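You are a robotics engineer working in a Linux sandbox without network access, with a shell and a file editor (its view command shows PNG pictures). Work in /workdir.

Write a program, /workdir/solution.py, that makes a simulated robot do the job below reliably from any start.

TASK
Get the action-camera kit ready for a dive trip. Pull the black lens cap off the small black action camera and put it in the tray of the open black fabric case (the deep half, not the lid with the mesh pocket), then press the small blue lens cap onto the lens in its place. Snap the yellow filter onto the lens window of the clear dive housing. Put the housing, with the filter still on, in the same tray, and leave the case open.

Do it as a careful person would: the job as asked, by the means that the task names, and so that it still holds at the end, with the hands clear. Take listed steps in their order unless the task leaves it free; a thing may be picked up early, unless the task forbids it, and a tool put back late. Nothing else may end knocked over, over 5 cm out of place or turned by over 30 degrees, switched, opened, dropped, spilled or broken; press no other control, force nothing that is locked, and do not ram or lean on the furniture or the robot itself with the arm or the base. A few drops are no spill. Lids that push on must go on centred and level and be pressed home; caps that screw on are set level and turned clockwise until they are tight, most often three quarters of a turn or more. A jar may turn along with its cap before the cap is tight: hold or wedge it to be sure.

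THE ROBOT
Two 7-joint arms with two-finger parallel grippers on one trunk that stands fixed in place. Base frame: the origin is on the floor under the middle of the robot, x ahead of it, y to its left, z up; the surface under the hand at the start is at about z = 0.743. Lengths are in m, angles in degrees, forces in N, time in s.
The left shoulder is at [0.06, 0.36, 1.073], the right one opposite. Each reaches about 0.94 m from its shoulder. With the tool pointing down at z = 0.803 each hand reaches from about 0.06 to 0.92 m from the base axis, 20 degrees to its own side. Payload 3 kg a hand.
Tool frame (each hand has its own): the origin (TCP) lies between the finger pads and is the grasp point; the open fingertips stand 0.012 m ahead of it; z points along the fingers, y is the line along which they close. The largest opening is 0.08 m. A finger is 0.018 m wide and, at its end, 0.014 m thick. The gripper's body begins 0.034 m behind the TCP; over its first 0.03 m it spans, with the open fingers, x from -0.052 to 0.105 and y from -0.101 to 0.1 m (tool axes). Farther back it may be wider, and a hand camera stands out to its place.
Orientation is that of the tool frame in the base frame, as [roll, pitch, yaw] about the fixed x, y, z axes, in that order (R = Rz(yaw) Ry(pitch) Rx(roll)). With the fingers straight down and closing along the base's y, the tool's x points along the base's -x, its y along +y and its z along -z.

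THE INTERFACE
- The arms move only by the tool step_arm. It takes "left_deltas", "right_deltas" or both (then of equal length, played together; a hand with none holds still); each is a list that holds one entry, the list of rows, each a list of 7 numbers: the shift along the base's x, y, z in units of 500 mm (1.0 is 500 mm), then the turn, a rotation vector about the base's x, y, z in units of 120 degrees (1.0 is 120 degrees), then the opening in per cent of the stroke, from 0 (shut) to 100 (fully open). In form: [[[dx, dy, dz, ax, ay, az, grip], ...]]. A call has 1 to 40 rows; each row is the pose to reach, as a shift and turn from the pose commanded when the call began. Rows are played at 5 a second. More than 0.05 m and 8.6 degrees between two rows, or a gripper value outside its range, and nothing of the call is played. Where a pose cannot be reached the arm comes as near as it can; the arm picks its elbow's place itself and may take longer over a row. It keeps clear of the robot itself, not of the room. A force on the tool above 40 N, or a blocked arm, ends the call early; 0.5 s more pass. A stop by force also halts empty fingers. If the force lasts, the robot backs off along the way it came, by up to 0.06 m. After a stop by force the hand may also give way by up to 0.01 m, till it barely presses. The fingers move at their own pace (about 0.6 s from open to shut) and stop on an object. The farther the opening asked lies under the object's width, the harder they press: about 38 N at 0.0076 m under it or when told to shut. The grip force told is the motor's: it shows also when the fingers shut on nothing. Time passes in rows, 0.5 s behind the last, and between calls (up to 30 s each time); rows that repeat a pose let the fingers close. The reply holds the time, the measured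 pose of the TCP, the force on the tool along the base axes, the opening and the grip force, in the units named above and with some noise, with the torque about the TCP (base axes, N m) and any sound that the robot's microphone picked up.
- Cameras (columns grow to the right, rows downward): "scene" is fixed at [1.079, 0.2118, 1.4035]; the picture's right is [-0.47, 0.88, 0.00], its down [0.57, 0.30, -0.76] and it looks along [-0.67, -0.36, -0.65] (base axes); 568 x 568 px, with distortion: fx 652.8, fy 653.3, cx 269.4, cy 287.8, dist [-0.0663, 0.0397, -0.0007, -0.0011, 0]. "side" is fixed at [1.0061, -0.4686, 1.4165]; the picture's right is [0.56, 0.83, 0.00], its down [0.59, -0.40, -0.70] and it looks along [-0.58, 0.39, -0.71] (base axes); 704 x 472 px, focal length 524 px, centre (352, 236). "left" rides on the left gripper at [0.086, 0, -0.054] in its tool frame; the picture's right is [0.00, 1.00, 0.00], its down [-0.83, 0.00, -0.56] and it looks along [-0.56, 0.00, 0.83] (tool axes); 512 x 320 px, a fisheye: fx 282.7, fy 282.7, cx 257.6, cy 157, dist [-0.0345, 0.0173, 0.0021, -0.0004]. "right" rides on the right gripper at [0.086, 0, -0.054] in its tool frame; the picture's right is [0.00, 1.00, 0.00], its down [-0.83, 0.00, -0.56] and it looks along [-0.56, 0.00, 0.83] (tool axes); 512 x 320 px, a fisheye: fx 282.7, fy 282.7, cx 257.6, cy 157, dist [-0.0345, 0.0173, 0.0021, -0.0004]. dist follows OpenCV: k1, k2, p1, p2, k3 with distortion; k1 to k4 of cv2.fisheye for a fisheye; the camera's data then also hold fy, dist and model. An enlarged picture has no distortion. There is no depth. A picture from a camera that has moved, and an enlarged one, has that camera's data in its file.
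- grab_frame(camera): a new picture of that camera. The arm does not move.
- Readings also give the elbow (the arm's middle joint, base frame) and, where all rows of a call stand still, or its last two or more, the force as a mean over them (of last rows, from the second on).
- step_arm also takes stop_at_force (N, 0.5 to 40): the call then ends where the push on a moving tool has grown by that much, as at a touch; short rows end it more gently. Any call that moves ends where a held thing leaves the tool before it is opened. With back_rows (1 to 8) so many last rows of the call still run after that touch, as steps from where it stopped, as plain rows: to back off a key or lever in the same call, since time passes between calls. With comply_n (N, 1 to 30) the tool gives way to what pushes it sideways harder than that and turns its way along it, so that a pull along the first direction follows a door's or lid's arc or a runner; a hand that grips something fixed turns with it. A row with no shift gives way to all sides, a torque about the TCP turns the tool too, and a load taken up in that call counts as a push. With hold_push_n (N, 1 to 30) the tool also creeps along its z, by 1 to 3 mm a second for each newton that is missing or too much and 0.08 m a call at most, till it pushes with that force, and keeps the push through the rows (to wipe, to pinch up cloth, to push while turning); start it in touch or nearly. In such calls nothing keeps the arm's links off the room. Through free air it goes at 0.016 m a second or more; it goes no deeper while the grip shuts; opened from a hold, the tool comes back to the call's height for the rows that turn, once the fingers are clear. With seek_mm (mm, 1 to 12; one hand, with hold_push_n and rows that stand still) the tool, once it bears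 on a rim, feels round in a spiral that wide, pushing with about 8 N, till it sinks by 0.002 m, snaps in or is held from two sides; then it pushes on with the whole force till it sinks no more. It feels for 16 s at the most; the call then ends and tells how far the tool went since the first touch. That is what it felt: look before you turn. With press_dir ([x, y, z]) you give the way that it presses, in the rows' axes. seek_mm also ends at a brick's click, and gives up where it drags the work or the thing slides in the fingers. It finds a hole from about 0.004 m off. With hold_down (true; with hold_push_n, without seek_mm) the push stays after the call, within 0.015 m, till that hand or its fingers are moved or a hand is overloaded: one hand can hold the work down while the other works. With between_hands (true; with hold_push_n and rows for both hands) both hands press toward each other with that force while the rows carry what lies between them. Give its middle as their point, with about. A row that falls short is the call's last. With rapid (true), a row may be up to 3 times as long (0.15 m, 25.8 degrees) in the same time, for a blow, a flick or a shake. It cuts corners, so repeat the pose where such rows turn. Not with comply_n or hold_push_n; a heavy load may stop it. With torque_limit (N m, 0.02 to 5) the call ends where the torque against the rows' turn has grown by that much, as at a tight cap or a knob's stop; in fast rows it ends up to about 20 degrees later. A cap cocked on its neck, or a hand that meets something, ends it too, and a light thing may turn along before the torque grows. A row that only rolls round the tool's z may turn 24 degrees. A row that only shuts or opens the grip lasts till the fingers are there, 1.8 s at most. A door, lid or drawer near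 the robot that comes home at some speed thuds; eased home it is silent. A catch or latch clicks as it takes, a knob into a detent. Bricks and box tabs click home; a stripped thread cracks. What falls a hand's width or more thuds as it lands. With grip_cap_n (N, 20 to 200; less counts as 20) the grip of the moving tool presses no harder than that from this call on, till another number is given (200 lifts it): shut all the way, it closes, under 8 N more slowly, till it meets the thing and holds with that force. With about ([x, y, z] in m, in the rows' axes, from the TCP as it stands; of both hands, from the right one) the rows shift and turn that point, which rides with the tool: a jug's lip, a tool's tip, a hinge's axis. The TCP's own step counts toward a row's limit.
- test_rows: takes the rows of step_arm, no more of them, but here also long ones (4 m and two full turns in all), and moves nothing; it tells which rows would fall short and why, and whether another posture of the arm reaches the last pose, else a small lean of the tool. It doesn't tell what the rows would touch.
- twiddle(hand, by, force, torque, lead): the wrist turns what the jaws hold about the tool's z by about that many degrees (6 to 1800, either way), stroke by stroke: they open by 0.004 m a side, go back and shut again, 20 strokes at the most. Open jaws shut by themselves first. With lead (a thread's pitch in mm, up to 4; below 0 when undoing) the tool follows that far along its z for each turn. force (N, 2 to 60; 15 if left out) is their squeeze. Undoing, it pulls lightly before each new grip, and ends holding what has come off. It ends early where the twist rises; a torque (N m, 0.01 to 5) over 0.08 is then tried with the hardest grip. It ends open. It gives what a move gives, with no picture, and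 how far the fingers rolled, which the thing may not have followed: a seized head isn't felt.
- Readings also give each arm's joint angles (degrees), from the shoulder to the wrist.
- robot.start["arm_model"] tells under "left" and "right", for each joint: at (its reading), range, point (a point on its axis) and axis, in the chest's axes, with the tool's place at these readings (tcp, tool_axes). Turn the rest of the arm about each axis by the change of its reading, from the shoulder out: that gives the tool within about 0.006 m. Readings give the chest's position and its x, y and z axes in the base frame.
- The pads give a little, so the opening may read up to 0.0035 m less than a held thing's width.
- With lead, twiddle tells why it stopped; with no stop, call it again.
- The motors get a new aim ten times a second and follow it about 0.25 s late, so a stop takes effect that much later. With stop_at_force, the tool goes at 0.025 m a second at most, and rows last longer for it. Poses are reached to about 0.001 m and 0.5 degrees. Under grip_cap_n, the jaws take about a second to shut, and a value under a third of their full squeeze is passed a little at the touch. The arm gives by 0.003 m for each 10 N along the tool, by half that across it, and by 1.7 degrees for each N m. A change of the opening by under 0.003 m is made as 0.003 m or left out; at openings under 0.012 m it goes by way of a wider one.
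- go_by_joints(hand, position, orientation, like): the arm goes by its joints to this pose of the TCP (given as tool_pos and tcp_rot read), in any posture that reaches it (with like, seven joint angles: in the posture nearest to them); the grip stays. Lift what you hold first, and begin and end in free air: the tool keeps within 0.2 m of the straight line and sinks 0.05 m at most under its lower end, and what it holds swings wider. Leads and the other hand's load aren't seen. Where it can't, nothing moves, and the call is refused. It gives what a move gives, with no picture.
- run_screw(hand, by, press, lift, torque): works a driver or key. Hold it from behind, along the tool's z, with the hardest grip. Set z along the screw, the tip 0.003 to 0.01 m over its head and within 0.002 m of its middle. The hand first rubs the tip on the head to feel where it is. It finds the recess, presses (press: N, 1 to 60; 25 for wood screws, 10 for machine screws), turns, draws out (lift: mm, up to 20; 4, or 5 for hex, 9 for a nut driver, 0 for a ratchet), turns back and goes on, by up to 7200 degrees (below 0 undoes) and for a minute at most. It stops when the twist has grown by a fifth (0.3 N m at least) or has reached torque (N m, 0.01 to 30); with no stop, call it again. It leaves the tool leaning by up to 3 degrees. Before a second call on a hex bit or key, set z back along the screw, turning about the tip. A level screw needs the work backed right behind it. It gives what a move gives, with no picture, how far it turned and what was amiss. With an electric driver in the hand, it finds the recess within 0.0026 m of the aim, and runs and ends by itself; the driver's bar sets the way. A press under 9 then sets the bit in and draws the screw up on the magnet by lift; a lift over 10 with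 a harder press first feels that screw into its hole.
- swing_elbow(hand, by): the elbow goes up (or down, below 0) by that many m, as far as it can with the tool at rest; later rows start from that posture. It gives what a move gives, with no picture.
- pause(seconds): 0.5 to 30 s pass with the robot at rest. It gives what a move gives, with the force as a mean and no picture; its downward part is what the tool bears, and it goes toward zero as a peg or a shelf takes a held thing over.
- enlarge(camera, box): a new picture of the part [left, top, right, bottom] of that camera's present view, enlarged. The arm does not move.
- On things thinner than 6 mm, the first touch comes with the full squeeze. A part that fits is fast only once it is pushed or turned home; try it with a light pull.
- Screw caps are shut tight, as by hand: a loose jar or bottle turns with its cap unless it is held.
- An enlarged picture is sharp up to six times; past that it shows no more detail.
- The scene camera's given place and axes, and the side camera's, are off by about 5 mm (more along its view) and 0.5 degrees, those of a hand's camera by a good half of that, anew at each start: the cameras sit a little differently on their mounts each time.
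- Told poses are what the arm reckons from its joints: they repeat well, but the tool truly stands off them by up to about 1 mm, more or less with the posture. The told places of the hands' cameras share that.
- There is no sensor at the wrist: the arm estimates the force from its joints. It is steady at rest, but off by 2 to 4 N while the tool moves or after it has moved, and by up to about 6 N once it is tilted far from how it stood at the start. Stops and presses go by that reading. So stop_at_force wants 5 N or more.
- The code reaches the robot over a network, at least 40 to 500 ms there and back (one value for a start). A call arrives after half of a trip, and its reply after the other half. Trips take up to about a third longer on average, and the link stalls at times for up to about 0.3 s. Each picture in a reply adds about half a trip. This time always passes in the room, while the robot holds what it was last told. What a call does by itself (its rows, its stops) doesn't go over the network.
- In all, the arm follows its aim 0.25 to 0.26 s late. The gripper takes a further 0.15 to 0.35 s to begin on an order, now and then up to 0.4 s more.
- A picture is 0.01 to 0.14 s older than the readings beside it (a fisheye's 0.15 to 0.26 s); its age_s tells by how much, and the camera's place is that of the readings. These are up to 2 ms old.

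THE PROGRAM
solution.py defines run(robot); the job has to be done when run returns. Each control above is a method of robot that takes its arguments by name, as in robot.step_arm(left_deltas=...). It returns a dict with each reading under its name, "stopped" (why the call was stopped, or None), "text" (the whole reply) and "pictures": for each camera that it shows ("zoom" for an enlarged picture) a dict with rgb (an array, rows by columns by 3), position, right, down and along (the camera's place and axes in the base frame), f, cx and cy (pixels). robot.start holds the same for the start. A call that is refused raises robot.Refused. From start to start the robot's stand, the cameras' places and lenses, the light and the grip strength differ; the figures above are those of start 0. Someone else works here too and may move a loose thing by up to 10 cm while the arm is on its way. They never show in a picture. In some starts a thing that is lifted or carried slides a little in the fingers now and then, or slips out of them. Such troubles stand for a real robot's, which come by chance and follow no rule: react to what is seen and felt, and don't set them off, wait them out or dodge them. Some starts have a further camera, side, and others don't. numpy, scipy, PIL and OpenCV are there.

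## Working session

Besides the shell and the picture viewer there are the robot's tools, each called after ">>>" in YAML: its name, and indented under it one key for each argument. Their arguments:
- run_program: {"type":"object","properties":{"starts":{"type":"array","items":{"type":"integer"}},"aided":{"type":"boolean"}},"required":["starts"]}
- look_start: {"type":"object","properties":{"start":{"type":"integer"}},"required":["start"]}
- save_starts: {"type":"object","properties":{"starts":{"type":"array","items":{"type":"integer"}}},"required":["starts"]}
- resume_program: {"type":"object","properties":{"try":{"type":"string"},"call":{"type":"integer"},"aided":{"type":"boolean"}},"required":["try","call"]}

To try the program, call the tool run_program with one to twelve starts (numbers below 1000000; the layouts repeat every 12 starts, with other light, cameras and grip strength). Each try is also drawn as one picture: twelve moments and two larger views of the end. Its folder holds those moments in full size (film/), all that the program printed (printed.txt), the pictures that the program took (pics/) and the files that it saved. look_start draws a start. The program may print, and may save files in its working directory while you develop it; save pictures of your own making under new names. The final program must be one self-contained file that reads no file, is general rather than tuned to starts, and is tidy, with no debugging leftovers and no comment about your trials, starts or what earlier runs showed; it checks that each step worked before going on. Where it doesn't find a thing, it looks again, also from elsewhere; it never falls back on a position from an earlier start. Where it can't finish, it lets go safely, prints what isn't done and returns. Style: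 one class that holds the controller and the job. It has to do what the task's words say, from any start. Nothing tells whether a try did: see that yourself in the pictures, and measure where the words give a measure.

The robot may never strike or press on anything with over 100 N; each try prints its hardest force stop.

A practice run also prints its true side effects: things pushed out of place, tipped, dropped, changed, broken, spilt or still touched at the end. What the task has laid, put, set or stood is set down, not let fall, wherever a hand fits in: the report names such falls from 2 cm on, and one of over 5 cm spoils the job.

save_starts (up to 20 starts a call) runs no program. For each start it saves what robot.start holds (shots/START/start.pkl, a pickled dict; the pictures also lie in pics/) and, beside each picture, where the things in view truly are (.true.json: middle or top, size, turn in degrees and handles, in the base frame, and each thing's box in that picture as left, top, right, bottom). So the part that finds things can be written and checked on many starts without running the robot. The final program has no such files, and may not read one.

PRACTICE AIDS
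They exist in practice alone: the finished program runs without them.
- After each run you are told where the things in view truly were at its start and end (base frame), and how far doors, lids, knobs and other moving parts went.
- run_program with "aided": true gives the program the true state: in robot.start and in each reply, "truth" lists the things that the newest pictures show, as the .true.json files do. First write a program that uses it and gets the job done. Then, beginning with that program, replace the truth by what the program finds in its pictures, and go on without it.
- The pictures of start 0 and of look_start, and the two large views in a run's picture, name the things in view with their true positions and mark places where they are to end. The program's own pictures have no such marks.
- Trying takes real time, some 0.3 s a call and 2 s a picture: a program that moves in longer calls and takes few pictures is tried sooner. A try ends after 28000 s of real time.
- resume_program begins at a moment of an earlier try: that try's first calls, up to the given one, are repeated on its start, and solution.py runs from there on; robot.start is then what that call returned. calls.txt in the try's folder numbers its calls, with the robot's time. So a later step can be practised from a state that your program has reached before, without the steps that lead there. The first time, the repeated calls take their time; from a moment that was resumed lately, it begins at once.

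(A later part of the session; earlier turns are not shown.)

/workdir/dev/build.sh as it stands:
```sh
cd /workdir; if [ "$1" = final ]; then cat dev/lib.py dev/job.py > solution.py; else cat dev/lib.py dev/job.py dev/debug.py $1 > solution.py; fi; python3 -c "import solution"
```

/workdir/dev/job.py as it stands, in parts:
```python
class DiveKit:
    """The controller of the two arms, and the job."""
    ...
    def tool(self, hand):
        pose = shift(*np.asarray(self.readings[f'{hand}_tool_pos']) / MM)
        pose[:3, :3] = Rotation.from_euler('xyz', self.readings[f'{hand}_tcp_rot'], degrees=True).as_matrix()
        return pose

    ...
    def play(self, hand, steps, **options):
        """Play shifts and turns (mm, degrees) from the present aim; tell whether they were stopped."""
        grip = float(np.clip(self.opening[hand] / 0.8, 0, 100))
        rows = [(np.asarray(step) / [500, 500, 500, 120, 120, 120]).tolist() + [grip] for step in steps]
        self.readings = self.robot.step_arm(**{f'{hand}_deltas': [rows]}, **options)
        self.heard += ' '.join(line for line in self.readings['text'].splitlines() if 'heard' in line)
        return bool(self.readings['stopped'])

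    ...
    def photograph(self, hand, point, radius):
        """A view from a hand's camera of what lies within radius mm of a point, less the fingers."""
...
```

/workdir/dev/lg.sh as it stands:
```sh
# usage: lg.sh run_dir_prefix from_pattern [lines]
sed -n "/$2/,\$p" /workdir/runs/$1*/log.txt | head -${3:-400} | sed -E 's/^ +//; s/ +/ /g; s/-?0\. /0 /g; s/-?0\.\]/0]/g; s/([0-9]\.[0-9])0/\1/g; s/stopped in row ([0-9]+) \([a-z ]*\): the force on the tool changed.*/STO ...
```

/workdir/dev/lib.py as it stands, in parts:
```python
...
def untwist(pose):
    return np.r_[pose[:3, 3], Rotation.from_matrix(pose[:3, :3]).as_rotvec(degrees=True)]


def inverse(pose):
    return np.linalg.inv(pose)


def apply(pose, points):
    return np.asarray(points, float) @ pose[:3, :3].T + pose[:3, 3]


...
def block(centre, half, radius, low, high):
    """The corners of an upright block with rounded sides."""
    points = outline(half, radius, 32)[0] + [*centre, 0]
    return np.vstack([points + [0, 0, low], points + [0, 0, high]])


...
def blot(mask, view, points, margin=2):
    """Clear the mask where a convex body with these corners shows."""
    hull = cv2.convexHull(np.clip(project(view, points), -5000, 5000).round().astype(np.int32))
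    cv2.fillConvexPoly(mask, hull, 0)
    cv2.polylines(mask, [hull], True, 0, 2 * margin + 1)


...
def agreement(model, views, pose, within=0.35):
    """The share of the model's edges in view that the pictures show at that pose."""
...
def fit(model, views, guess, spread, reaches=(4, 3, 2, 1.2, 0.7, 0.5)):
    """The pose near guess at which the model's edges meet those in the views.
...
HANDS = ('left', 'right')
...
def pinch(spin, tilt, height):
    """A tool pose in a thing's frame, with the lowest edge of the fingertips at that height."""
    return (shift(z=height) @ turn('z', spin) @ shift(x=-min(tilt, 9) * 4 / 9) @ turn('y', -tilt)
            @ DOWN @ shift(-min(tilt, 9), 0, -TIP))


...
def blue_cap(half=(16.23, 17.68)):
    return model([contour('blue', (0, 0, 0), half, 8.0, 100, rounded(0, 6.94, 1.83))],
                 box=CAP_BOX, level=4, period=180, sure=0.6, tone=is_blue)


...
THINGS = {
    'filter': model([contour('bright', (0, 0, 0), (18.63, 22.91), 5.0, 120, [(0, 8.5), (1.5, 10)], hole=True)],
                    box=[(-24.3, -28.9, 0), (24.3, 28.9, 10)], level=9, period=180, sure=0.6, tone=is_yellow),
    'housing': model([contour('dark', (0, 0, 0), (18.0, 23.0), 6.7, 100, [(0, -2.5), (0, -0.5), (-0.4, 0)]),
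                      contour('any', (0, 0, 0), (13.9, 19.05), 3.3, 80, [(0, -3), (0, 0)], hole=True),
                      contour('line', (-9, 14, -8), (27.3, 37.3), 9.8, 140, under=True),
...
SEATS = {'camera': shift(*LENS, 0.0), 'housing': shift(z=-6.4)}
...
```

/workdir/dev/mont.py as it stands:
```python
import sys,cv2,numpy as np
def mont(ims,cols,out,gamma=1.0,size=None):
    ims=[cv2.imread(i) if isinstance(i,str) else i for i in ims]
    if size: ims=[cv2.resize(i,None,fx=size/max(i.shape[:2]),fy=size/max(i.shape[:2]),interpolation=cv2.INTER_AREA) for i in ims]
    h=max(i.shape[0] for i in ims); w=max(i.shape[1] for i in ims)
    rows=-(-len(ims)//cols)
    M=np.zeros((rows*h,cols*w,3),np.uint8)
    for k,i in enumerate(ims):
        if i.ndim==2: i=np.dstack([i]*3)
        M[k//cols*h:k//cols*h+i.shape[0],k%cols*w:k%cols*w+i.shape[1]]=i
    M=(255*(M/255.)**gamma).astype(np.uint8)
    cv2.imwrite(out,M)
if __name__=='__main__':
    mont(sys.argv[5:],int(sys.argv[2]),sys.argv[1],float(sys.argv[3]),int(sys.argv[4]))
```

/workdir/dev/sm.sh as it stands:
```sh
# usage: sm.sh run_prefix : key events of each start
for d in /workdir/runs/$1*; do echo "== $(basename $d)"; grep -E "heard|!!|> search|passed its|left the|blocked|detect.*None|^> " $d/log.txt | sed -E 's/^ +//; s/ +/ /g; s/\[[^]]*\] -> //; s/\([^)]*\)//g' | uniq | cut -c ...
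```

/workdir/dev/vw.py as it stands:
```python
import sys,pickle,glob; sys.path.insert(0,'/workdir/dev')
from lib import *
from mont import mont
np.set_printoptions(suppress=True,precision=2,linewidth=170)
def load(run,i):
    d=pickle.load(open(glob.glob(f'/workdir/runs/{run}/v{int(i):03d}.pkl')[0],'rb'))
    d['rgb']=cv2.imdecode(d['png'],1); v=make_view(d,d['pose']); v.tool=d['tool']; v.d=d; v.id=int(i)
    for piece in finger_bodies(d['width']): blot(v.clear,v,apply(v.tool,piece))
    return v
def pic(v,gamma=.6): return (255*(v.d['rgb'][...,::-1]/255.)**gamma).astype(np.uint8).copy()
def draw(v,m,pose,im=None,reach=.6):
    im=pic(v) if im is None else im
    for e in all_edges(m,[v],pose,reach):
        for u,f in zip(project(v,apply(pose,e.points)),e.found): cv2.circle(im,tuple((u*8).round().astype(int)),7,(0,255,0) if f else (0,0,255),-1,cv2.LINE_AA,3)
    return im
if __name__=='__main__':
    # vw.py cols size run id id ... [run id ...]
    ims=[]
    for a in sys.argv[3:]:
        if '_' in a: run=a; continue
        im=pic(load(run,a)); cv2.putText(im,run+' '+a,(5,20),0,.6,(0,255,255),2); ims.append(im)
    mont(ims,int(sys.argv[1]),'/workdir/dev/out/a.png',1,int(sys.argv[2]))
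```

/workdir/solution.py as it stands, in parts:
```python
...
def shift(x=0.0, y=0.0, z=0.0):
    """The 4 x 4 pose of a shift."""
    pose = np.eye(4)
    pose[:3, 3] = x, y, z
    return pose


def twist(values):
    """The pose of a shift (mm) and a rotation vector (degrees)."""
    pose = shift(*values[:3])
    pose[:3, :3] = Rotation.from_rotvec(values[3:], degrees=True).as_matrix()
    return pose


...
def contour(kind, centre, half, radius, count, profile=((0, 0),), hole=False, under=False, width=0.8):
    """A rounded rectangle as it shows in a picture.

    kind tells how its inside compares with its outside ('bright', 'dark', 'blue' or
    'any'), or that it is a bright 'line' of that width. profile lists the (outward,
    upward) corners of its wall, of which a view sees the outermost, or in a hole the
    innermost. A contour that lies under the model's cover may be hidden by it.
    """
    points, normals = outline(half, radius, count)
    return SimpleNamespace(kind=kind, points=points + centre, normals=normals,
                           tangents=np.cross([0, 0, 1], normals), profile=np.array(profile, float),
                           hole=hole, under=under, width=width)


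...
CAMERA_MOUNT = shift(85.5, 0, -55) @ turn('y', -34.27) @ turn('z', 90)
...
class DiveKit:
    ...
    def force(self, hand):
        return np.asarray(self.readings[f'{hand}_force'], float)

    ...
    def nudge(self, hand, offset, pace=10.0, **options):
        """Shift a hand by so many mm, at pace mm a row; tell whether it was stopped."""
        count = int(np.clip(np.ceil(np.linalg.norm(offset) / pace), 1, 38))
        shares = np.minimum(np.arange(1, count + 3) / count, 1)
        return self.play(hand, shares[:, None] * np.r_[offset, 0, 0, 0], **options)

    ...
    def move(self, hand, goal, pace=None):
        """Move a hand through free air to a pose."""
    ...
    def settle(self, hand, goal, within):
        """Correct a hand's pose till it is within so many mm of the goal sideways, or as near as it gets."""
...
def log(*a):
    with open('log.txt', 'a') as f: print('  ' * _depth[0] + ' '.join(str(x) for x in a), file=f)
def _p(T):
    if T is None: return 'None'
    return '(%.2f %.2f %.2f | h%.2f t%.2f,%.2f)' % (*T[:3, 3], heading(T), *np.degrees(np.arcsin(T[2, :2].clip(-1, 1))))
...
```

```bash
cd /workdir; sh dev/sm.sh 015
```

```text
== 015_start1
> survey
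> pull_cap
#42 t90 l  F [2.9, -2.5, -1.9] w31.7/0 g 32.4 heard: pop
> stow_cap
> mate right blue cap camera
#138 t230 r  F [-2.0, 1.3, 13.4] w0.0/0 g 25.4 heard: snap
> mate left filter housing
#204 t313 l  F [-4.7, 5.4, 15.9] w35.6/36 g 0.1 heard: snap
> stow_housing
== 015_start2
> survey
> pull_cap
#42 t92 l  F [6.2, -0.6, -3.8] w32.0/0 g 30.1 heard: pop
> stow_cap
> mate right blue cap camera
> mate left filter housing
#201 t322 l  F [-4.0, 5.2, 16.6] w35.6/36 g 0.1 heard: snap
> stow_housing
== 015_start4
> survey
> pull_cap
#42 t89 l  F [4.2, -3.7, -3.1] w32.0/0 g 29.9 heard: pop
> stow_cap
> mate right blue cap camera
#148 t235 r  F [-5.3, -2.5, 13.3] w0.0/0 g 22.9 heard: snap
> mate left filter housing
#206 t308 l  F [-4.5, 2.7, 17.2] w35.7/36 g 0.1 heard: snap
> stow_housing
== 015_start5
> survey
> pull_cap
#43 t102 l  F [5.1, -0.6, -3.2] w31.8/0 g 42.2 heard: pop
> stow_cap
> mate right blue cap camera
#143 t265 r  F [-4.0, 0.8, 12.4] w0.0/0 g 32.7 heard: snap
> mate left filter housing
#164 t301 l  F [-0.2, 0.3, -0.8] w24.3/0 g 0.0 stopped in row 4 : the held thing left the tool; the commanded pose is now the meas
!! RuntimeError the left hand was stopped: stopped in row 4 : the held thing left the tool; the commanded pose is now the measured
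RuntimeError: the left hand was stopped: stopped in row 4 : the held thing left the tool; the commanded pose is now the measured o
```

```bash
cd /workdir && sh dev/lg.sh 015_start2 "> take ns(name=blue" 62 150 | cut -d' ' -f1,3- ; echo; sh dev/lg.sh 015_start5 "> take ns(name=filter" 14 250
```

```text
> ns(name=blue cap,hand=right,grasp=(-0.0 0.0 13.0 | h-0.0 t-0.0,0.0),goal=(651.57 -112.71 759.55 | h1.64 t3.9,-0.49),cost=-2.5186260784919567)
#97 r [ 0 0 31.7 0 0 0 ] -> (558.7 -40.3 822.8 | h0.1 t0.0,0.1) F [-0.5 1.6 0.9] w48.2/48 g 0.1 
#98 r [-20 1. -0.3 0.1 -0.1 4.8] -> (538.5 -38.7 822.7 | h5.0 t-0.3,0.5) F [-1.6 0.9 0.7] w48.2/48 g 0.1 
#99 r [ 0.2 -0.6 -32.4 -0.3 0.2 -0.1] -> (538.8 -39.7 789.8 | h5.0 t0.0,0.1) F [-1.5 1.8 1.2] w48.2/48 g 0.1 
#100 r [ -0.1 0.4 -42.5 0.1 -0.1 -0.1] G -> (538.9 -38.7 747.9 | h5.0 t0.0,0.1) F [-2.0 2.4 0.9] w48.2/48 g 0.0 
> right (538.66 -39.3 745.3 | h4.94 t-0.08,0.22) 0.5
#101 r [-0.2 -0.6 -2.6 0.1 -0.1 -0.1] -> (538.8 -39.0 745.3 | h5.0 t0.0,0.1) F [-1.5 1.9 0.1] w48.2/48 g 0.0 
#102 20 right
fit cap [20] (538.75 -39.45 732.31 | h4.96 t0.17,0.2) d [ 0.05 -0.21 0.01 -0.02 -0.09 0.01] agree [1.0]
#103 r [0 0 0 0 0 0] -> (538.7 -38.9 745.7 | h4.5 t0.0,0.1) F [-2.3 1.8 0.7] w29.5/30 g 1.8 
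#104 r [ 0 0 46.8 0 0 0 ] -> (539.0 -39.7 791.9 | h4.5 t0.0,0.1) F [-1.1 0.9 -1.1] w29.5/30 g 2.5 
#105 r [135.4 -71.6 3.8 -0.5 -3.8 -2.9] -> (673.9 -110.9 796.0 | h1.87 t-3.8,-0.4) F [-1.2 -1.4 -0.4] w29.5/30 g 1.8 
#106 21 right
fit [21] (674.98 -111.27 782.57 | h1.95 t4.77,-0.26) d [ 0.61 0.4 -0.76 -0.01 -0.8 0.05] agree [0.98]
fit [21] (658.56 -127.84 760.24 | h1.3 t3.92,-0.47) d [-0.38 0.07 0.11 0 -0.02 -0.34] agree [0.81]
#107 r [-14. -1.1 11.5 -0.2 0.8 -0.7] -> (660.6 -112.0 807.0 | h1.38 t-3.1,-0.4) F [0.3 -0.8 -1.5] w29.5/30 g 2.2 
#108 22 right
fit [22] (661.98 -112.03 792.85 | h1.5 t4.6,-0.39) d [ 0.66 0.05 -0.58 -0.03 -0.58 0.05] agree [1.0]
fit [22] (658.28 -127.64 760.15 | h1.49 t3.94,-0.48) d [-0.29 0.21 -0.07 0 -0.02 0.18] agree [0.83]
#109 r [-12. -0.3 -14.5 -0.2 0.7 0 ] -> (648.0 -112.6 792.3 | h0.95 t-2.6,-1.0) F [0.2 2.0 -0.8] w29.5/30 g 2.2 
#110 r [ 0.6 0.3 -8.9 0.4 0.2 0.4] -> (649.1 -112.1 784.1 | h1.58 t-2.4,-0.4) F [-1.6 1.0 -1.5] w34.6/30 g 18.1 
#111 23 right
fit [23] (649.73 -112.93 770.4 | h1.59 t3.61,-0.23) d [-0.68 -0.82 0.36 0.04 0.32 -0.05] agree [0.45]
> right (649.31 -111.45 782.07 | h1.41 t-2.73,-0.61) 0.22
#112 r [ 0.2 0.5 -1.6 0 0 0 ] -> (648.1 -111.6 782.0 | h1.59 t-2.4,-0.3) F [-0.9 0.9 0.2] w34.9/30 g 18.8 
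#113 r [ 1. 0.1 0.1 0 0 0 ] -> (649.6 -111.4 781.9 | h1.59 t-2.4,-0.3) F [-1.7 1.6 0.8] w34.9/30 g 17.9 
#114 r [-0.2 0 0.1 0 0 0 ] -> (649.6 -111.4 781.9 | h1.58 t-2.4,-0.4) F [-1.7 1.6 0.8] w34.9/30 g 18.6 
#115 r [-0.2 0 0.1 0 0 0 ] -> (649.6 -111.4 781.9 | h1.58 t-2.4,-0.4) F [-1.7 1.5 0.8] w34.9/30 g 18.3 
#116 r [-0.2 0 0.1 0 0 0 ] -> (649.6 -111.4 781.9 | h1.58 t-2.4,-0.4) F [-1.7 1.6 0.8] w34.9/30 g 19.2 
#117 r [ 0.1 0 -1. 0 0 0 ] -> (649.6 -111.4 781.9 | h1.58 t-2.4,-0.4) F [-1.7 1.6 0.8] w34.9/30 g 18.8 
#118 r [ 0.1 0 -1. 0 0 0 ] -> (649.4 -111.4 780.8 | h1.58 t-2.4,-0.4) F [-1.1 1.1 1.2] w34.9/30 g 18.5 
#119 r [ 0.1 0 -1. 0 0 0 ] -> (649.5 -111.4 780.0 | h1.58 t-2.4,-0.4) F [-0.6 0.8 0.7] w34.9/30 g 18.6 
#120 r [ 0.1 0 -1. 0 0 0 ] -> (649.7 -111.3 779.0 | h1.58 t-2.4,-0.4) F [-0.5 1.0 0.8] w34.9/30 g 19.1 
#121 r [ 0.1 0 -1. 0 0 0 ] -> (649.5 -111.2 778.1 | h1.59 t-2.4,-0.3) F [-0.9 1.2 0.1] w34.9/30 g 19.0 
#122 r [ 0.1 0 -1. 0 0 0 ] -> (649.6 -111.2 778.1 | h1.59 t-2.5,-0.3) F [-1.0 1.0 2.4] w34.9/30 g 19.2 
#123 r [ 0.1 0 -1. 0 0 0 ] -> (649.7 -111.0 777.9 | h1.59 t-2.5,-0.3) F [-1.4 1.0 4.7] w34.9/30 g 18.5 
#124 r [ 0.1 0 -1. 0 0 0 ] -> (650.0 -110.8 777.9 | h1.49 t-2.6,-0.3) F [-2.1 0.7 6.9] w34.9/30 g 18.6 
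#125 r [ 0.1 0 -1. 0 0 0 ] -> (650.0 -111.0 777.5 | h1.59 t-2.7,-0.2) F [-1.8 1.5 8.5] w34.9/30 g 18.7 
#126 24 right
> [0,0,50]
#127 r [0 0 0 0 0 0] -> (649.9 -111.1 777.7 | h1.59 t-2.8,-0.2) F [-1.0 1.0 0.2] w40.0/40 g 0.0 
#128 r [ 0 0 50 0 0 0] -> (650.1 -111.6 823.2 | h1.59 t-2.1,-0.3) F [-2.4 0.2 -2.4] w40.0/40 g 0.2 
#129 25 right
> right (649.35 -112.28 782.49 | h1.49 t-3.94,-0.48) 0
#130 r [ -2.1 -0.5 -20.8 -0.1 -1.8 -0.1] -> (647.9 -112.5 802.5 | h1.55 t-4.1,-0.7) F [-0.1 1.0 -1.2] w0.0/0 g 23.4 
> right (649.22 -112.27 784.48 | h1.49 t-3.94,-0.48) 0.5
#131 r [ 1.3 0.2 -18. 0.2 0.2 -0.1] -> (649.2 -111.9 785.0 | h1.47 t-3.7,-0.4) F [0.2 0.8 0.8] w0.0/0 g 23.6 
#132 r [ 0.1 0 -2. 0 0 0 ] -> (649.1 -111.8 783.4 | h1.47 t-3.8,-0.4) F [0.5 1.0 3.4] w0.0/0 g 23.1 
#133 r [ 0.1 0 -2. 0 0 0 ] -> (649.3 -111.7 783.3 | h1.47 t-3.8,-0.4) F [-1.1 0.6 7.8] w0.0/0 g 22.9 
#134 r [ 0.1 0 -2. 0 0 0 ] -> (649.5 -111.5 783.2 | h1.47 t-3.9,-0.4) F [-1.5 0.5 9.8] w0.0/0 g 23.5 
#135 r [ 0.1 0 -2. 0 0 0 ] -> (650.2 -111.2 783.2 | h1.48 t-3.9,-0.3) F [-2.6 0.3 14.1] w0.0/0 g 23.6 
#136 r [ 0.1 0 -2. 0 0 0 ] -> (650.5 -111.2 783.1 | h1.48 t-4.0,-0.3) F [-2.6 1.1 17.8] w0.0/0 g 23.0 
#137 r [ 0.1 0 -2. 0 0 0 ] -> (651.4 -111.1 783.2 | h1.48 t-4.1,-0.3) F [-3.4 1.1 22.0] w0.0/0 g 23.6 
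#138 r [ 0.1 0 -2. 0 0 0 ] -> (651.8 -110.8 783.2 | h1.48 t-4.3,-0.3) F [-1.9 1.3 25.6] w0.0/0 g 23.4 
#139 r [ 0.1 0 -2. 0 0 0 ] -> (651.9 -110.7 783.0 | h1.39 t-4.3,-0.2) F [-3.5 0.8 29.8] w0.0/0 g 23.1 
#140 r [ 0.1 0 -2. 0 0 0 ] -> (652.0 -110.7 783.0 | h1.39 t-4.3,-0.2) F [-5.1 0.4 34.3] w0.0/0 g 23.5 
#141 r [ 0.1 0 -2. 0 0 0 ] -> (652.3 -110.6 782.9 | h1.38 t-4.4,-0.2) F [-6.5 0.0 38.5] w0.0/0 g 23.1 
#142 r [-3.4 0.3 49.9 0 0 0 ] -> (646.7 -111.4 814.9 | h1.47 t-3.7,-0.4) F [0.4 1.2 -2.3] w0.0/0 g 22.8 
< False
#143 26 right
> left filter housing
> left housing

> take ns(name=filter,hand=left,grasp=(-0.0 0.0 13.0 | h-0.0 t-0.0,0.0),goal=(645.86 89.69 781.98 | h4.65 t0.01,0.2),cost=-1.9890815854545307)
#156 t288 l [ 0 0 25. 0 0 0] -> (630.8 242.2 839.1 | h0.1 t0.0,0.2) F [-0.5 -0.1 -0.2] w69.8/70 g 0.0 
#157 t290 l [-16.5 -0.3 -0.3 -0.2 0 4.6] -> (613.6 241.9 838.5 | h4.7 t-0.1,0.2) F [-0.1 -0.1 -0.5] w69.8/70 g 0.1 
#158 t291 l [ 0.7 0 -30.5 -0.2 0.1 0 ] -> (614.7 241.6 808.1 | h4.7 t-0.1,0.2) F [1.0 -0.4 0.2] w69.8/70 g 0.0 
#159 t294 l [ -0.4 0.3 -43.1 -0.2 0.1 0 ] G -> (614.3 242.0 765.2 | h4.6 t-0.1,-0.3) F [-0.1 1.4 0.3] w69.8/70 g 0.0 
> settle left (614.26 241.85 762.97 | h4.65 t0.02,0.03) 0.5
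#160 t295 l [0 -0.1 -1.8 0 0 0 ] -> (614.1 242.2 763.4 | h4.6 t-0.1,-0.3) F [-0.1 1.3 0.0] w69.8/70 g 0.0 
#161 view 31 left
fit filter [31] (614.36 241.6 749.99 | h4.63 t-0.16,0.03) d [ 0.08 -0.26 0.03 0 0.15 -0.03] agree [1.0]
#162 t298 l [0 0 0 0 0 0] -> (614.2 242.3 763.5 | h4.6 t-0.1,-0.3) F [0.0 1.4 -0.1] w57.5/0 g 42.5 
#163 t299 l [ 0 0 45.3 0 0 0 ] -> (614.1 241.8 808.4 | h4.6 t0.2,-0.3) F [0.6 0.7 -0.2] w57.5/0 g 43.3 
#164 t301 l [ 56.6 -149.7 9. 0.2 -0.4 0 ] -> (643.6 165.3 812.8 | h4.6 t0.0,-0.1) F [-0.2 0.3 -0.8] w24.3/0 g 0.0 stopped in row 4 (left hand): the held thing left the tool; the commanded pose is now the measured one stopped in row 4 (left hand): the
!! RuntimeError the left hand was stopped: stopped in row 4 (left hand): the held thing left the tool; the commanded pose is now the measured one
Traceback (most recent call last):
```

```bash
cd /workdir && for s in 1 4 5; do echo == $s; sh dev/lg.sh 015_start$s "view 23 right" 60 150 | sed -n '1,/heard: snap/p' | grep -v -E "^#[0-9]+ t[0-9]+ r \[ ?-?0(\.[0-9])? -?0(\.[0-9])? -?0(\.[0-9])? " | sed -E 's/^#[0-9]+ t[0-9]+ r \[[^]]*\] -> //; s/ g [0-9.]+//' ; done; python3 dev/vw.py 4 400 015_start2 23 24 25 26 015_start1 23 24 25 26
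```

```text
== 1
#112 view 23 right
fit model [23] (612.82 -177.58 771.42 | h-5.03 t3.61,-0.46) d [-0.17 -0.49 0.47 -0.01 0.2 -0.06] agree [0.48]
> settle right (610.38 -176.67 785.11 | h-4.58 t-2.72,-0.68) 0.22
(610.9 -176.7 784.2 | h-4.93 t-2.5,-0.7) F [0.9 1.8 -0.1] w34.6/30 
(610.6 -176.7 783.3 | h-4.93 t-2.5,-0.7) F [1.3 1.5 0.7] w34.6/30 
(610.6 -177.0 782.3 | h-4.93 t-2.5,-0.7) F [1.5 1.9 0.9] w34.6/30 
(611.5 -177.2 781.4 | h-4.93 t-2.5,-0.7) F [0.8 1.7 0.4] w34.6/30 
(611.6 -177.1 781.2 | h-4.93 t-2.6,-0.7) F [0.9 2.1 2.2] w34.6/30 
(611.7 -177.1 781.0 | h-4.93 t-2.7,-0.7) F [0.3 1.9 4.7] w34.6/30 
(612.0 -176.9 780.9 | h-4.94 t-2.8,-0.8) F [-0.3 1.7 7.2] w34.6/30 
(612.1 -176.8 780.9 | h-4.94 t-2.8,-0.8) F [0.0 1.9 7.5] w34.6/30 
(612.6 -176.6 780.8 | h-4.94 t-2.8,-0.8) F [-0.7 1.8 9.7] w34.6/30 
#128 view 24 right
> release [0,0,50]
(611.8 -176.7 826.1 | h-4.93 t-2.3,-0.7) F [0.7 1.1 0.1] w39.6/40 
#131 view 25 right
> press right (611.71 -177.31 784.4 | h-4.64 t-3.78,-0.45) 0
(610.5 -177.6 805.1 | h-4.63 t-3.9,-0.4) F [0.7 0.9 -0.3] w0.0/0 
> settle right (611.58 -177.28 786.4 | h-4.64 t-3.78,-0.45) 0.5
(611.6 -177.5 786.0 | h-4.63 t-3.9,-0.4) F [0.9 1.2 1.3] w0.0/0 
(611.9 -176.1 785.0 | h-4.53 t-3.9,-0.4) F [0.5 1.4 4.3] w0.0/0 
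(612.0 -176.1 784.5 | h-4.53 t-4.0,-0.4) F [0.5 2.0 7.3] w0.0/0 
(612.3 -176.5 782.0 | h-4.53 t-3.9,-0.4) F [-0.1 0.9 6.4] w0.0/0 
(612.5 -176.3 781.8 | h-4.62 t-3.9,-0.3) F [-1.4 0.0 11.0] w0.0/0 
(612.3 -176.5 780.6 | h-4.52 t-4.0,-0.3) F [-2.0 1.3 13.4] w0.0/0 heard: snap
== 4
#114 view 23 right
fit model [23] (634.29 -90.86 776.92 | h2.87 t3.63,-0.39) d [-0.36 -0.46 0.26 -0.01 0.31 0.01] agree [0.41]
> settle right (633.14 -89.53 791.01 | h2.65 t-2.27,-0.07) 0.22
(633.3 -89.2 790.7 | h2.59 t-2.4,-0.3) F [-0.7 -1.8 0.6] w35.0/30 
(633.4 -89.3 789.6 | h2.59 t-2.4,-0.3) F [-0.8 -2.0 0.2] w35.0/30 
(633.5 -89.4 788.6 | h2.59 t-2.4,-0.3) F [-1.2 -0.8 -0.1] w35.0/30 
(633.5 -89.3 787.4 | h2.59 t-2.4,-0.3) F [-1.2 -0.4 0.0] w35.0/30 
(633.4 -89.2 786.7 | h2.59 t-2.4,-0.3) F [-1.3 -0.5 0.9] w35.0/30 
(633.5 -89.1 786.6 | h2.59 t-2.5,-0.2) F [-1.2 -0.8 2.7] w35.0/30 
(633.6 -88.9 786.5 | h2.59 t-2.6,-0.2) F [-2.1 -0.8 4.8] w35.0/30 
(633.9 -88.8 786.4 | h2.49 t-2.6,-0.2) F [-2.9 -1.0 6.8] w35.0/30 
(634.2 -88.6 786.5 | h2.49 t-2.7,-0.2) F [-3.7 -1.3 8.7] w35.0/30 
#138 view 24 right
> release [0,0,50]
(634.1 -89.5 832.3 | h2.48 t-2.2,-0.4) F [-3.2 -0.1 -1.2] w40.0/40 
#141 view 25 right
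> press right (633.17 -89.92 790.41 | h2.91 t-4.14,-0.42) 0
(631.5 -89.9 810.9 | h2.98 t-4.3,-0.3) F [-3.5 -0.4 0.3] w0.0/0 
> settle right (633.02 -89.92 792.4 | h2.91 t-4.14,-0.42) 0.5
(632.9 -89.6 792.1 | h2.98 t-4.3,-0.3) F [-3.2 -1.8 2.2] w0.0/0 
(632.7 -89.5 791.4 | h2.98 t-4.4,-0.3) F [-3.4 -1.4 4.4] w0.0/0 
(632.9 -89.3 791.3 | h2.98 t-4.4,-0.3) F [-4.6 -1.8 8.7] w0.0/0 
(633.6 -88.9 790.9 | h2.98 t-4.5,-0.3) F [-5.3 -0.4 10.7] w0.0/0 
(633.9 -88.9 790.5 | h2.95 t-4.3,-0.7) F [-6.5 -1.9 13.1] w0.0/0 
(633.6 -88.9 786.8 | h2.97 t-4.1,-0.4) F [-5.3 -2.5 13.3] w0.0/0 heard: snap
== 5
#111 view 23 right
fit model [23] (665.06 -79.89 787.15 | h2.46 t4.04,0.02) d [-0.29 -0.69 0.59 0.04 0.18 0.04] agree [0.38]
> settle right (663.94 -77.7 799.79 | h2.35 t-2.8,-0.48) 0.22
(664.2 -77.6 799.3 | h2.18 t-3.0,-0.3) F [-0.3 0.6 0.9] w34.8/30 
(663.9 -77.7 799.3 | h2.18 t-2.9,-0.3) F [-0.2 0.4 0.0] w34.8/30 
(664.0 -77.4 798.5 | h2.18 t-2.9,-0.3) F [0.5 0.1 0.7] w34.8/30 
(663.9 -77.5 797.4 | h2.18 t-2.9,-0.3) F [0.6 0.3 0.0] w34.8/30 
(663.8 -77.4 796.5 | h2.18 t-2.9,-0.3) F [-0.2 0.2 0.4] w34.8/30 
(664.0 -77.8 796.3 | h2.19 t-3.0,-0.2) F [-0.5 1.8 3.2] w34.8/30 
(664.2 -78.1 796.2 | h2.08 t-3.1,-0.3) F [-0.7 1.1 4.4] w34.8/30 
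(664.1 -78.0 792.7 | h2.19 t-2.9,-0.2) F [-0.4 0.9 0.4] w34.8/30 
(664.2 -78.0 792.5 | h2.19 t-3.0,-0.2) F [-0.3 0.8 2.3] w34.8/30 
(664.2 -77.9 792.4 | h2.19 t-3.0,-0.2) F [-0.5 0.8 4.7] w34.8/30 
#131 view 24 right
> release [0,0,50]
(664.7 -78.3 841.2 | h2.18 t-2.9,-0.3) F [-0.6 -0.6 -1.2] w39.8/40 
#134 view 25 right
> press right (664.7 -78.38 799.57 | h2.64 t-4.39,-0.2) 0
(662.9 -78.1 819.7 | h2.69 t-4.3,-0.1) F [-0.3 -0.7 0.7] w0.0/0 
> settle right (664.54 -78.38 801.56 | h2.64 t-4.39,-0.2) 0.5
(664.8 -78.8 801.0 | h2.69 t-4.3,-0.1) F [-0.5 1.3 1.7] w0.0/0 
(664.5 -77.7 799.8 | h2.69 t-4.3,-0.1) F [-0.1 0.3 1.3] w0.0/0 
(664.5 -78.0 797.7 | h2.69 t-4.3,-0.1) F [-0.1 0.5 1.9] w0.0/0 
(665.4 -77.4 797.4 | h2.69 t-4.3,-0.1) F [-1.7 0.4 4.9] w0.0/0 
(665.6 -77.6 797.2 | h2.7 t-4.3,0.0) F [-2.8 1.2 8.7] w0.0/0 
(666.1 -77.6 797.3 | h2.69 t-4.4,-0.1) F [-3.4 -0.1 10.5] w0.0/0 
(666.3 -77.5 796.3 | h2.7 t-4.4,0.0) F [-4.0 0.8 12.4] w0.0/0 heard: snap
```

View /workdir/dev/out/a.png

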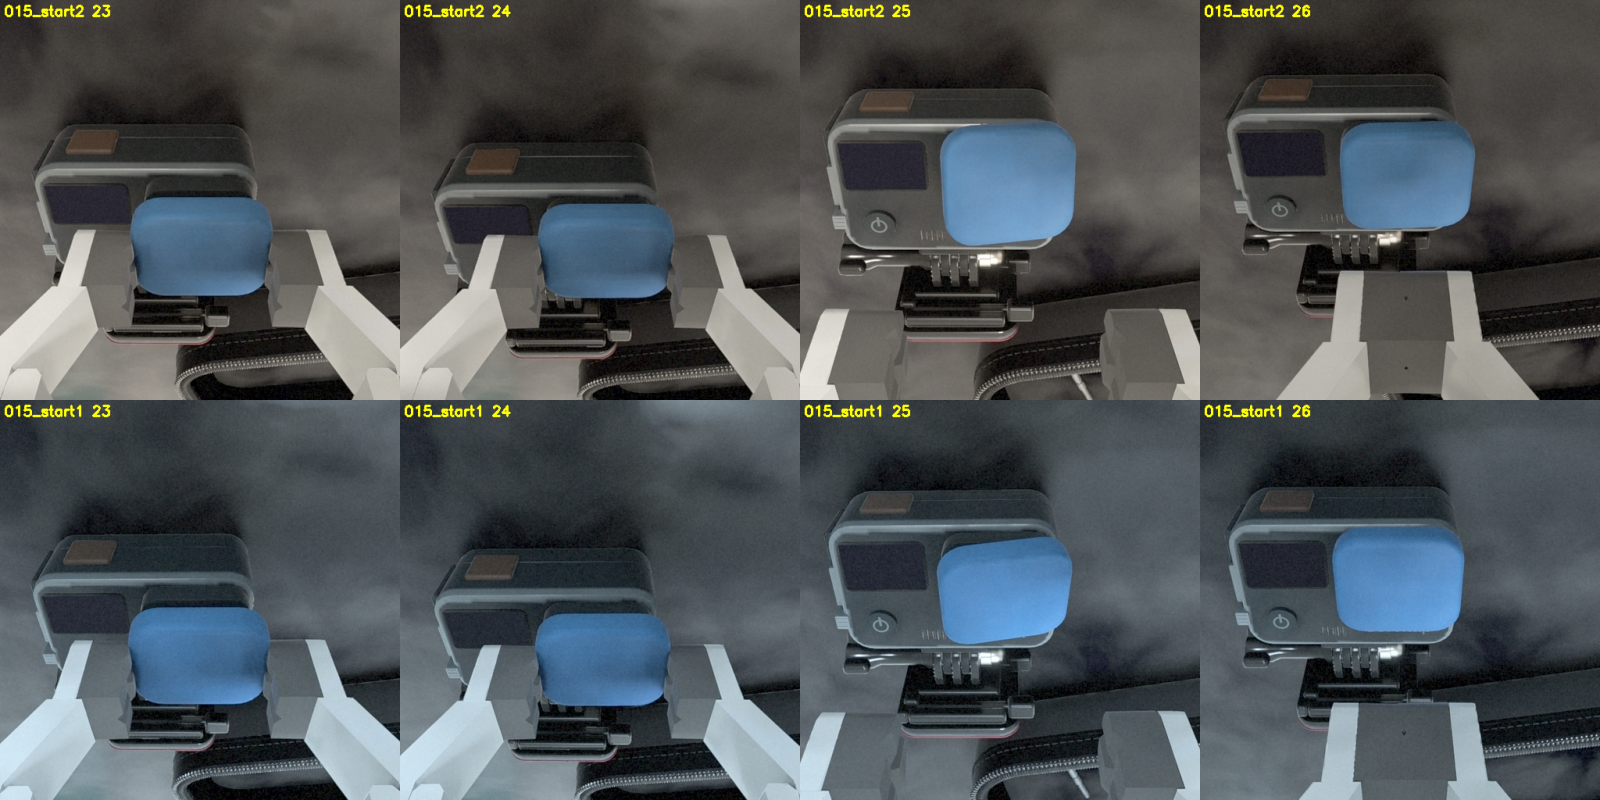

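```bash
cd /workdir && grep -h mount runs/015_start*/log.txt; cat > dev/x3.py <<'E'
def resume(robot, run, view):
    robot.start["pictures"]={h:robot.grab_frame(camera=h)["pictures"][h] for h in HANDS}
    s=DiveKit(robot)
    return s
def run(robot):
    s=resume(robot,0,0); s.opening={'left':37,'right':30}
    down=s.tool('right')[:3,2]
    s.play('right',np.zeros((3,6)),hold_push_n=16,seek_mm=3,press_dir=down.tolist()); print(s.readings['text'][-500:])
    s.photograph('right',apply(s.tool('right'),(0,0,10)),50)
    s.play('right',np.zeros((3,6)))
E
sh dev/build.sh dev/x3.py
cat > dev/t7.py <<'E'
from vw import *
for run in ('014_start0','015_start1','015_start2','015_start4','015_start5'):
    print(run)
    vs={i:load(run,i) for i in range(21,27)}
    cam0=vs[24].d['at']['camera']
    for i,v in vs.items():
        w=v.d['width']; held=v.d['held']
        m=blue_cap((16.23,min(w/2+.5,17.68))) if held else THINGS['blue cap']
        g=v.tool@held.pose if held else cam0@SEATS['camera']
        p=fit(m,[v],g,(3,2,2,2,5,2)) if i<26 else fit(m,[v],g,(3,2,1,.1,.1,2))
        blot(v.clear,v,apply(p,block((0,0),(16.5,18),8,0,7)),4) if 0 else None
        a=agreement(m,[v],p)
        blot(v.clear,v,apply(p,block((0,0),(16.5,18),8,0,7)),4)
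        c=fit(THINGS['camera'],[v],cam0,(2,2,.7,.2,.2,2))
        print('  ',i,'w%.1f'%w,'inhand',untwist(inverse(pinch(0,0,0))@inverse(inverse(v.tool)@p))[:0],untwist(pinch(0,0,0)@inverse(v.tool)@p) if held else '','%.2f'%a,'cam',untwist(inverse(cam0)@c)[[0,1,2,5]],'%.2f'%agreement(THINGS['camera'],[v],c),'rel',untwist(inverse(c@SEATS['camera'])@p))
E
cd dev; python3 t7.py
```

```text
  mount [-1.98  1.41  9.02 -0.13 -0.05  0.09]
  mount [-0.1  -0.45  5.21 -0.09 -0.36  0.39]
  mount [ 0.48  2.13 -7.59  0.17  0.04  0.21]
  mount [-1.43 -0.9  -0.56 -0.07  0.22 -0.02]
  mount [-2.69  0.36  6.69  0.    0.17  0.18]
  mount [-0.69 -0.02  3.59 -0.05 -0.17  0.08]
  mount [ 0.72 -1.02 -3.38  0.   -0.24  0.35]
  mount [-1.75 -0.97  2.29 -0.01  0.19 -0.02]
014_start0
   21 w28.6 inhand [] [ 0.78  0.04 -1.78  0.29 -1.16  0.4 ] 1.00 cam [ 0.46  0.53  0.34 -0.2 ] 0.79 rel [25.96 -0.46 20.73  0.49 -1.2  -0.01]
   22 w28.6 inhand [] [ 1.28 -0.02 -2.14  0.33 -1.32  0.14] 1.00 cam [ 0.06 -0.04 -0.11  0.02] 0.81 rel [12.38 -0.09 33.75  0.29  0.03 -0.48]
   23 w34.7 inhand [] [ 1.02 -0.04 -1.58  0.15 -0.84  0.15] 1.00 cam [ 0.76 -0.01  0.01  0.32] 0.66 rel [-1.07 -0.07 10.73  0.16  0.48 -0.31]
   24 w34.9 inhand [] [ 1.06 -0.   -1.52  0.24 -1.26  0.29] 1.00 cam [1.34 0.22 0.05 0.28] 0.64 rel [-0.43  0.59  5.19  0.44 -0.35 -0.11]
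   25 w39.8 inhand []  1.00 cam [0.58 0.68 0.21 0.36] 0.94 rel [ 0.12 -0.22  2.2   0.12  0.52  1.26]
   26 w0.0 inhand []  1.00 cam [1.72 0.63 0.14 0.45] 0.85 rel [ 0.58 -0.08  0.58 -0.    0.01  0.91]
015_start1
   21 w30.2 inhand [] [ 1.1   0.04 -2.69  0.42 -0.89  0.02] 0.98 cam [ 0.26 -0.24  0.07 -0.19] 0.77 rel [26.07  0.72 20.88  0.4  -0.6   0.33]
   22 w30.2 inhand [] [ 1.71  0.04 -3.18  0.27 -1.19  0.15] 1.00 cam [ 0.02 -0.01 -0.03  0.01] 0.80 rel [13.11  0.2  32.87 -0.26 -0.74 -0.22]
   23 w34.6 inhand [] [ 1.18  0.01 -2.48  0.37 -0.65  0.16] 1.00 cam [-0.34 -0.6  -0.04  0.18] 0.60 rel [ 0.25  1.03 10.32  0.12  0.58 -0.35]
   24 w34.6 inhand [] [ 1.19  0.01 -2.5   0.26 -0.63  0.07] 1.00 cam [ 0.3  -0.51 -0.03 -0.17] 0.51 rel [ 1.6   1.4   4.79 -0.15  0.25 -0.11]
   25 w39.6 inhand []  0.43 cam [ 0.12 -0.05  0.2   0.41] 0.88 rel [ 2.3   1.47  2.28 -0.04  1.83 -0.62]
   26 w0.0 inhand []  1.00 cam [ 0.84  0.29  0.12 -0.36] 0.90 rel [ 0.51 -0.39  0.27  0.    0.03  0.1 ]
015_start2
   21 w29.5 inhand [] [ 0.37  0.02 -1.37  0.15 -0.96  0.19] 0.97 cam [ 0.25 -0.2   0.1  -0.15] 0.81 rel [25.31  0.64 21.22  0.29 -0.83  0.71]
   22 w29.5 inhand [] [ 1.03  0.02 -1.93  0.09 -1.52  0.19] 1.00 cam [-0.04 -0.02  0.01  0.1 ] 0.84 rel [13.38 -0.15 32.47  0.09 -0.64 -0.03]
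   23 w34.6 inhand [] [-0.01 -0.01 -1.34  0.09 -0.87  0.09] 1.00 cam [-0.2   0.34  0.01  0.2 ] 0.67 rel [-0.56 -0.08 11.17  0.24  0.67 -0.09]
   24 w34.9 inhand [] [-0.25 -0.01 -1.2   0.15 -0.71  0.2 ] 1.00 cam [ 0.1  -0.29 -0.04  0.22] 0.59 rel [-0.09  1.64  4.87  0.4   0.44  0.02]
   25 w40.0 inhand []  0.63 cam [ 0.22 -0.05  0.18  0.1 ] 0.90 rel [-0.52  1.99  2.79  0.23 -4.16  0.  ]
   26 w0.0 inhand []  0.48 cam [-1.91 -0.97 -0.05  0.37] 0.93 rel [ 2.44  3.04  0.39 -0.    0.03  0.26]
015_start4
   21 w30.0 inhand [] [ 0.32 -0.02 -2.46 -0.28 -1.63  0.23] 1.00 cam [ 0.18 -0.05  0.09 -0.24] 0.80 rel [26.81 -0.74 21.57 -0.06 -1.41  0.57]
   22 w30.0 inhand [] [ 0.81 -0.01 -2.85 -0.36 -2.17  0.3 ] 1.00 cam [-0.03  0.    0.01  0.06] 0.81 rel [13.06 -0.45 32.15 -0.26 -0.48 -0.54]
   23 w35.0 inhand [] [-0.12 -0.07 -2.18 -0.37 -1.31  0.28] 1.00 cam [-0.32 -0.2  -0.05 -0.08] 0.56 rel [-0.15 -0.3   9.95 -0.01  1.07  0.05]
   24 w35.0 inhand [] [-0.21 -0.08 -2.1  -0.35 -1.27  0.28] 1.00 cam [ 0.51  0.07 -0.01 -0.04] 0.61 rel [ 0.26  1.1   4.8  -0.12  0.14 -0.05]
   25 w40.0 inhand []  0.66 cam [ 0.39  0.3   0.15 -0.19] 0.91 rel [ 0.05  1.25  2.93 -0.16 -3.73  0.57]
   26 w0.0 inhand []  1.00 cam [ 0.39  1.93  0.16 -1.33] 0.91 rel [ 0.95 -0.14  0.1  -0.03  0.03  0.92]
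015_start5
   21 w28.5 inhand [] [ 0.86  0.08 -2.37  0.46 -1.43  0.19] 0.97 cam [-0.07  0.13  0.06 -0.04] 0.77 rel [27.42  0.29 20.3   0.13 -1.24  0.16]
   22 w28.5 inhand [] [ 1.41  0.07 -2.84  0.23 -1.78  0.35] 1.00 cam [-0.05  0.02  0.04  0.02] 0.80 rel [12.08  0.17 33.12  0.18 -0.29 -0.14]
   23 w34.8 inhand [] [ 1.16 -0.01 -2.31  0.25 -1.57  0.29] 1.00 cam [-0.68 -0.91 -0.1   0.34] 0.60 rel [ 0.17  0.07 10.64  0.14  0.36 -0.51]
   24 w34.8 inhand [] [ 0.77 -0.   -2.02  0.49 -0.88  0.32] 1.00 cam [-0.74 -0.52 -0.16 -0.09] 0.62 rel [ 0.24  0.95  2.04  0.41  0.49 -0.08]
   25 w39.8 inhand []  1.00 cam [-0.7   0.07  0.14 -0.17] 0.90 rel [0.42 0.1  2.1  0.3  0.33 0.04]
   26 w0.0 inhand []  1.00 cam [ 0.23  0.45  0.07 -0.22] 0.83 rel [ 0.54 -0.07  0.58  0.01  0.02  0.01]
```

>>> resume_program:
  try: "015_start2"
  call: 122
  aided: true

```text
start 2: the program ran to its end; ended at 233 s after 5 calls; force stops 0; side effects: spare cap is still touched; picture: runs/016_start2/film.png
truly, at the start (base frame, m): action camera middle [0.661, -0.129, 0.749], turned -88.0 degrees; clear dive housing middle [0.612, 0.067, 0.755], turned -85.0 degrees; black storage case tray top [0.781, -0.034, 0.737], turned -75.0 degrees; camera power button middle [0.671, -0.149, 0.76], slid to -0.0 (shut 0.0, open 0.001); yellow dive filter middle [0.598, 0.207, 0.737], turned -85.0 degrees; camera battery door middle [0.661, -0.163, 0.746], turned to 0.2 degrees (shut 0.0, open 90.0); black lens cap middle [0.651, -0.113, 0.763], turned -88.0 degrees; mount thumb screw middle [0.696, -0.15, 0.749], turned to 0.0 degrees (shut 0.0, open 180.0); blue storage case zip middle [0.741, 0.356, 0.758], slid to 0.104 (shut 0.104, open 0.0); camera record button middle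 [0.637, -0.146, 0.745], slid to -0.0 (shut 0.0, open 0.001); thumb screw middle [0.768, -0.286, 0.739], turned -55.0 degrees; tilting camera mount middle [0.693, -0.127, 0.748], turned -88.0 degrees; mount buckle middle [0.708, -0.128, 0.75], turned to 0.0 degrees (shut 0.0, open 50.0); fitted adhesive base middle [0.714, -0.127, 0.75], turned -91.0 degrees; blue storage case lid middle [0.805, 0.409, 0.791], turned to -0.0 degrees (shut 0.0, open 180.0); housing latch middle [0.616, 0.11, 0.745], turned to -0.0 degrees (shut 0.0, open 80.0)
truly, at the end (base frame, m): action camera middle [0.663, -0.126, 0.749], turned -84.0 degrees; clear dive housing middle [0.612, 0.067, 0.755], turned -85.0 degrees; black storage case tray top [0.781, -0.034, 0.737], turned -75.0 degrees; blue lens cap middle [0.65, -0.109, 0.768], turned -89.0 degrees; camera power button middle [0.675, -0.145, 0.76], slid to -0.0 (shut 0.0, open 0.001); camera record button middle [0.641, -0.145, 0.745], slid to -0.0 (shut 0.0, open 0.001); tilting camera mount middle [0.695, -0.122, 0.748], turned -84.0 degrees; battery door slide lock middle [0.676, -0.158, 0.758], slid to -0.0 (shut 0.0, open 0.005); camera battery door middle [0.666, -0.16, 0.746], turned to 0.2 degrees (shut 0.0, open 90.0); mount buckle middle [0.711, -0.122, 0.749], turned to 0.2 degrees (shut 0.0, open 50.0); mount thumb screw middle [0.7, -0.145, 0.749], turned to 0.0 degrees (shut 0.0, open 180.0); fitted adhesive base middle [0.717, -0.12, 0.75], turned -87.0 degrees; black lens cap middle [0.757, -0.068, 0.741], turned 105.0 degrees; black storage case zip middle [0.706, 0.0, 0.759], slid to 0.0 (shut 0.104, open 0.0); steel pin middle [0.793, -0.07, 0.739], turned -65.0 degrees; black storage case middle [0.782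, -0.033, 0.75], turned -75.0 degrees
truly, parts that move: camera power button slides from 0 (shut) to 1 (open) mm: -0 at the start, -0 to -0 on the way, -0 at the end; camera battery door turns from 0 (shut) to 90 (open) degrees: 0.2 at the start, 0.2 to 0.2 on the way, 0.2 at the end; mount thumb screw turns from 0 (shut) to 180 (open) degrees: 0 at the start, 0 to 0 on the way, 0 at the end; blue storage case zip slides from 104 (shut) to 0 (open) mm: 104 at the start, 104 to 104 on the way, 104 at the end; camera record button slides from 0 (shut) to 1 (open) mm: -0 at the start, -0 to -0 on the way, -0 at the end; mount buckle turns from 0 (shut) to 50 (open) degrees: 0 at the start, 0 to 0.2 on the way, 0.2 at the end; blue storage case lid turns from 0 (shut) to 180 (open) degrees: -0 at the start, -0 to -0 on the way, -0 at the end; housing latch turns from 0 (shut) to 80 (open) degrees: -0 at the start, -0 to -0 on the way, -0 at the end
e: [-5.4, 0.3, 8.9]
right_mean force: [-1.26, 0.37, 7.13]
right_wrist_torque: [0.07, -0.27, 0.1]
right_grip_width: 0.0349
right_finger_force: 18.5
right_joint angles: [-113.5, -55.6, 133.2, 102.9, 54.9, 44.7, -9.3]
right_elbow: [0.232, -0.1161, 1.2049]
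right joints allow a turn about the tool's z of: [130.0, -220.0]
the right tool went since the first touch: [-0.0004, 0.0032, -0.0002]
chest position: [-0.0002, 0.0001, 1.0729]
chest axes: [[1.0, 0.0, 0.0003], [0.0, 1.0, 0.0], [-0.0003, 0.0, 1.0]]
```

```bash
cd /workdir && cat > dev/mk.py <<'E'
# mk.py run view body.py : builds solution.py with a resume() that restores the state at that view
import sys,re,pickle,glob,os,numpy as np
sys.path.insert(0,'/workdir/dev')
from types import SimpleNamespace
run,view,body=sys.argv[1:4]
d=pickle.load(open(f'/workdir/runs/{run}/v{int(view):03d}.pkl','rb'))
m=[[float(x) for x in l.split('[')[1].split(']')[0].split()] for l in open(f'/workdir/runs/{run}/log.txt') if l.strip().startswith('mount')]
A=lambda T:f'np.array({np.round(T,6).tolist()})'
held='None' if d['held'] is None else 'SimpleNamespace('+','.join(f'{k}={A(v) if isinstance(v,np.ndarray) else repr(v)}' for k,v in vars(d['held']).items())+')'
open('/workdir/dev/out/x.py','w').write(f'''
def resume(robot):
    robot.start["pictures"]={{h:robot.grab_frame(camera=h)["pictures"][h] for h in HANDS}}
    s=DiveKit(robot)
    s.mount={{'left':CAMERA_MOUNT@twist({m[0]}),'right':CAMERA_MOUNT@twist({m[-1]})}}
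    s.at={{{','.join(f'{k!r}:{A(v)}' for k,v in d['at'].items())}}}
    s.table={d['table']}; s.held={held}
    return s
'''+open(body).read())
os.system('sh /workdir/dev/build.sh dev/out/x.py')
E
cat > dev/x3.py <<'E'
def run(robot):
    s=resume(robot); s.opening={'left':37,'right':30}
    s.held.pose=inverse(pinch(0,0,0))@twist([-0.01,0,-1.34,0.09,-0.87,0.09])
    def measure():
        seat=s.at['camera']@SEATS['camera']
        s.nudge('right',(0,0,10))
        s.move('right',seat@shift(14,0,34)@inverse(s.held.pose))
        v=s.photograph('right',apply(seat,(0,0,10)),50)
        blot(v.clear,v,apply(v.tool@s.held.pose,block((0,0),(16.5,18),8,0,7)),4)
        s.at['camera']=fit(THINGS['camera'],[v],s.at['camera'],(2,2,.7,.2,.2,2))
        seat=s.at['camera']@SEATS['camera']
        s.settle('right',seat@shift(0,0,9)@inverse(s.held.pose),.5)
        v=s.photograph('right',apply(seat,(0,0,10)),40)
        s.held.pose=inverse(v.tool)@fit(THINGS['blue cap'],[v],v.tool@s.held.pose,(3,1,2,1,5,1))
        log('TAP inhand',untwist(pinch(0,0,0)@s.held.pose),'cam',_p(s.at['camera']))
        return seat
    s.nudge('right',(0,0,4))
    for dy in (0,-1,1,-2,2):
        seat=measure(); out=[]
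        for dx in (-2,-1,0,1,2):
            goal=shift(z=3)@seat@shift(dx,dy,5)@inverse(s.held.pose)
            s.settle('right',goal,.35)
            s.nudge('right',(0,0,-7),1)
            r=untwist(inverse(seat)@s.tool('right')@s.held.pose)
            out.append('(%.1f %.1f z%.1f F%.0f)'%(*r[:3],s.force('right')[2]))
            s.nudge('right',(0,0,7),2)
        log('TAP',*out)
    measure()
E
python3 dev/mk.py 015_start2 23 dev/x3.py
```

```text
(no output)
```

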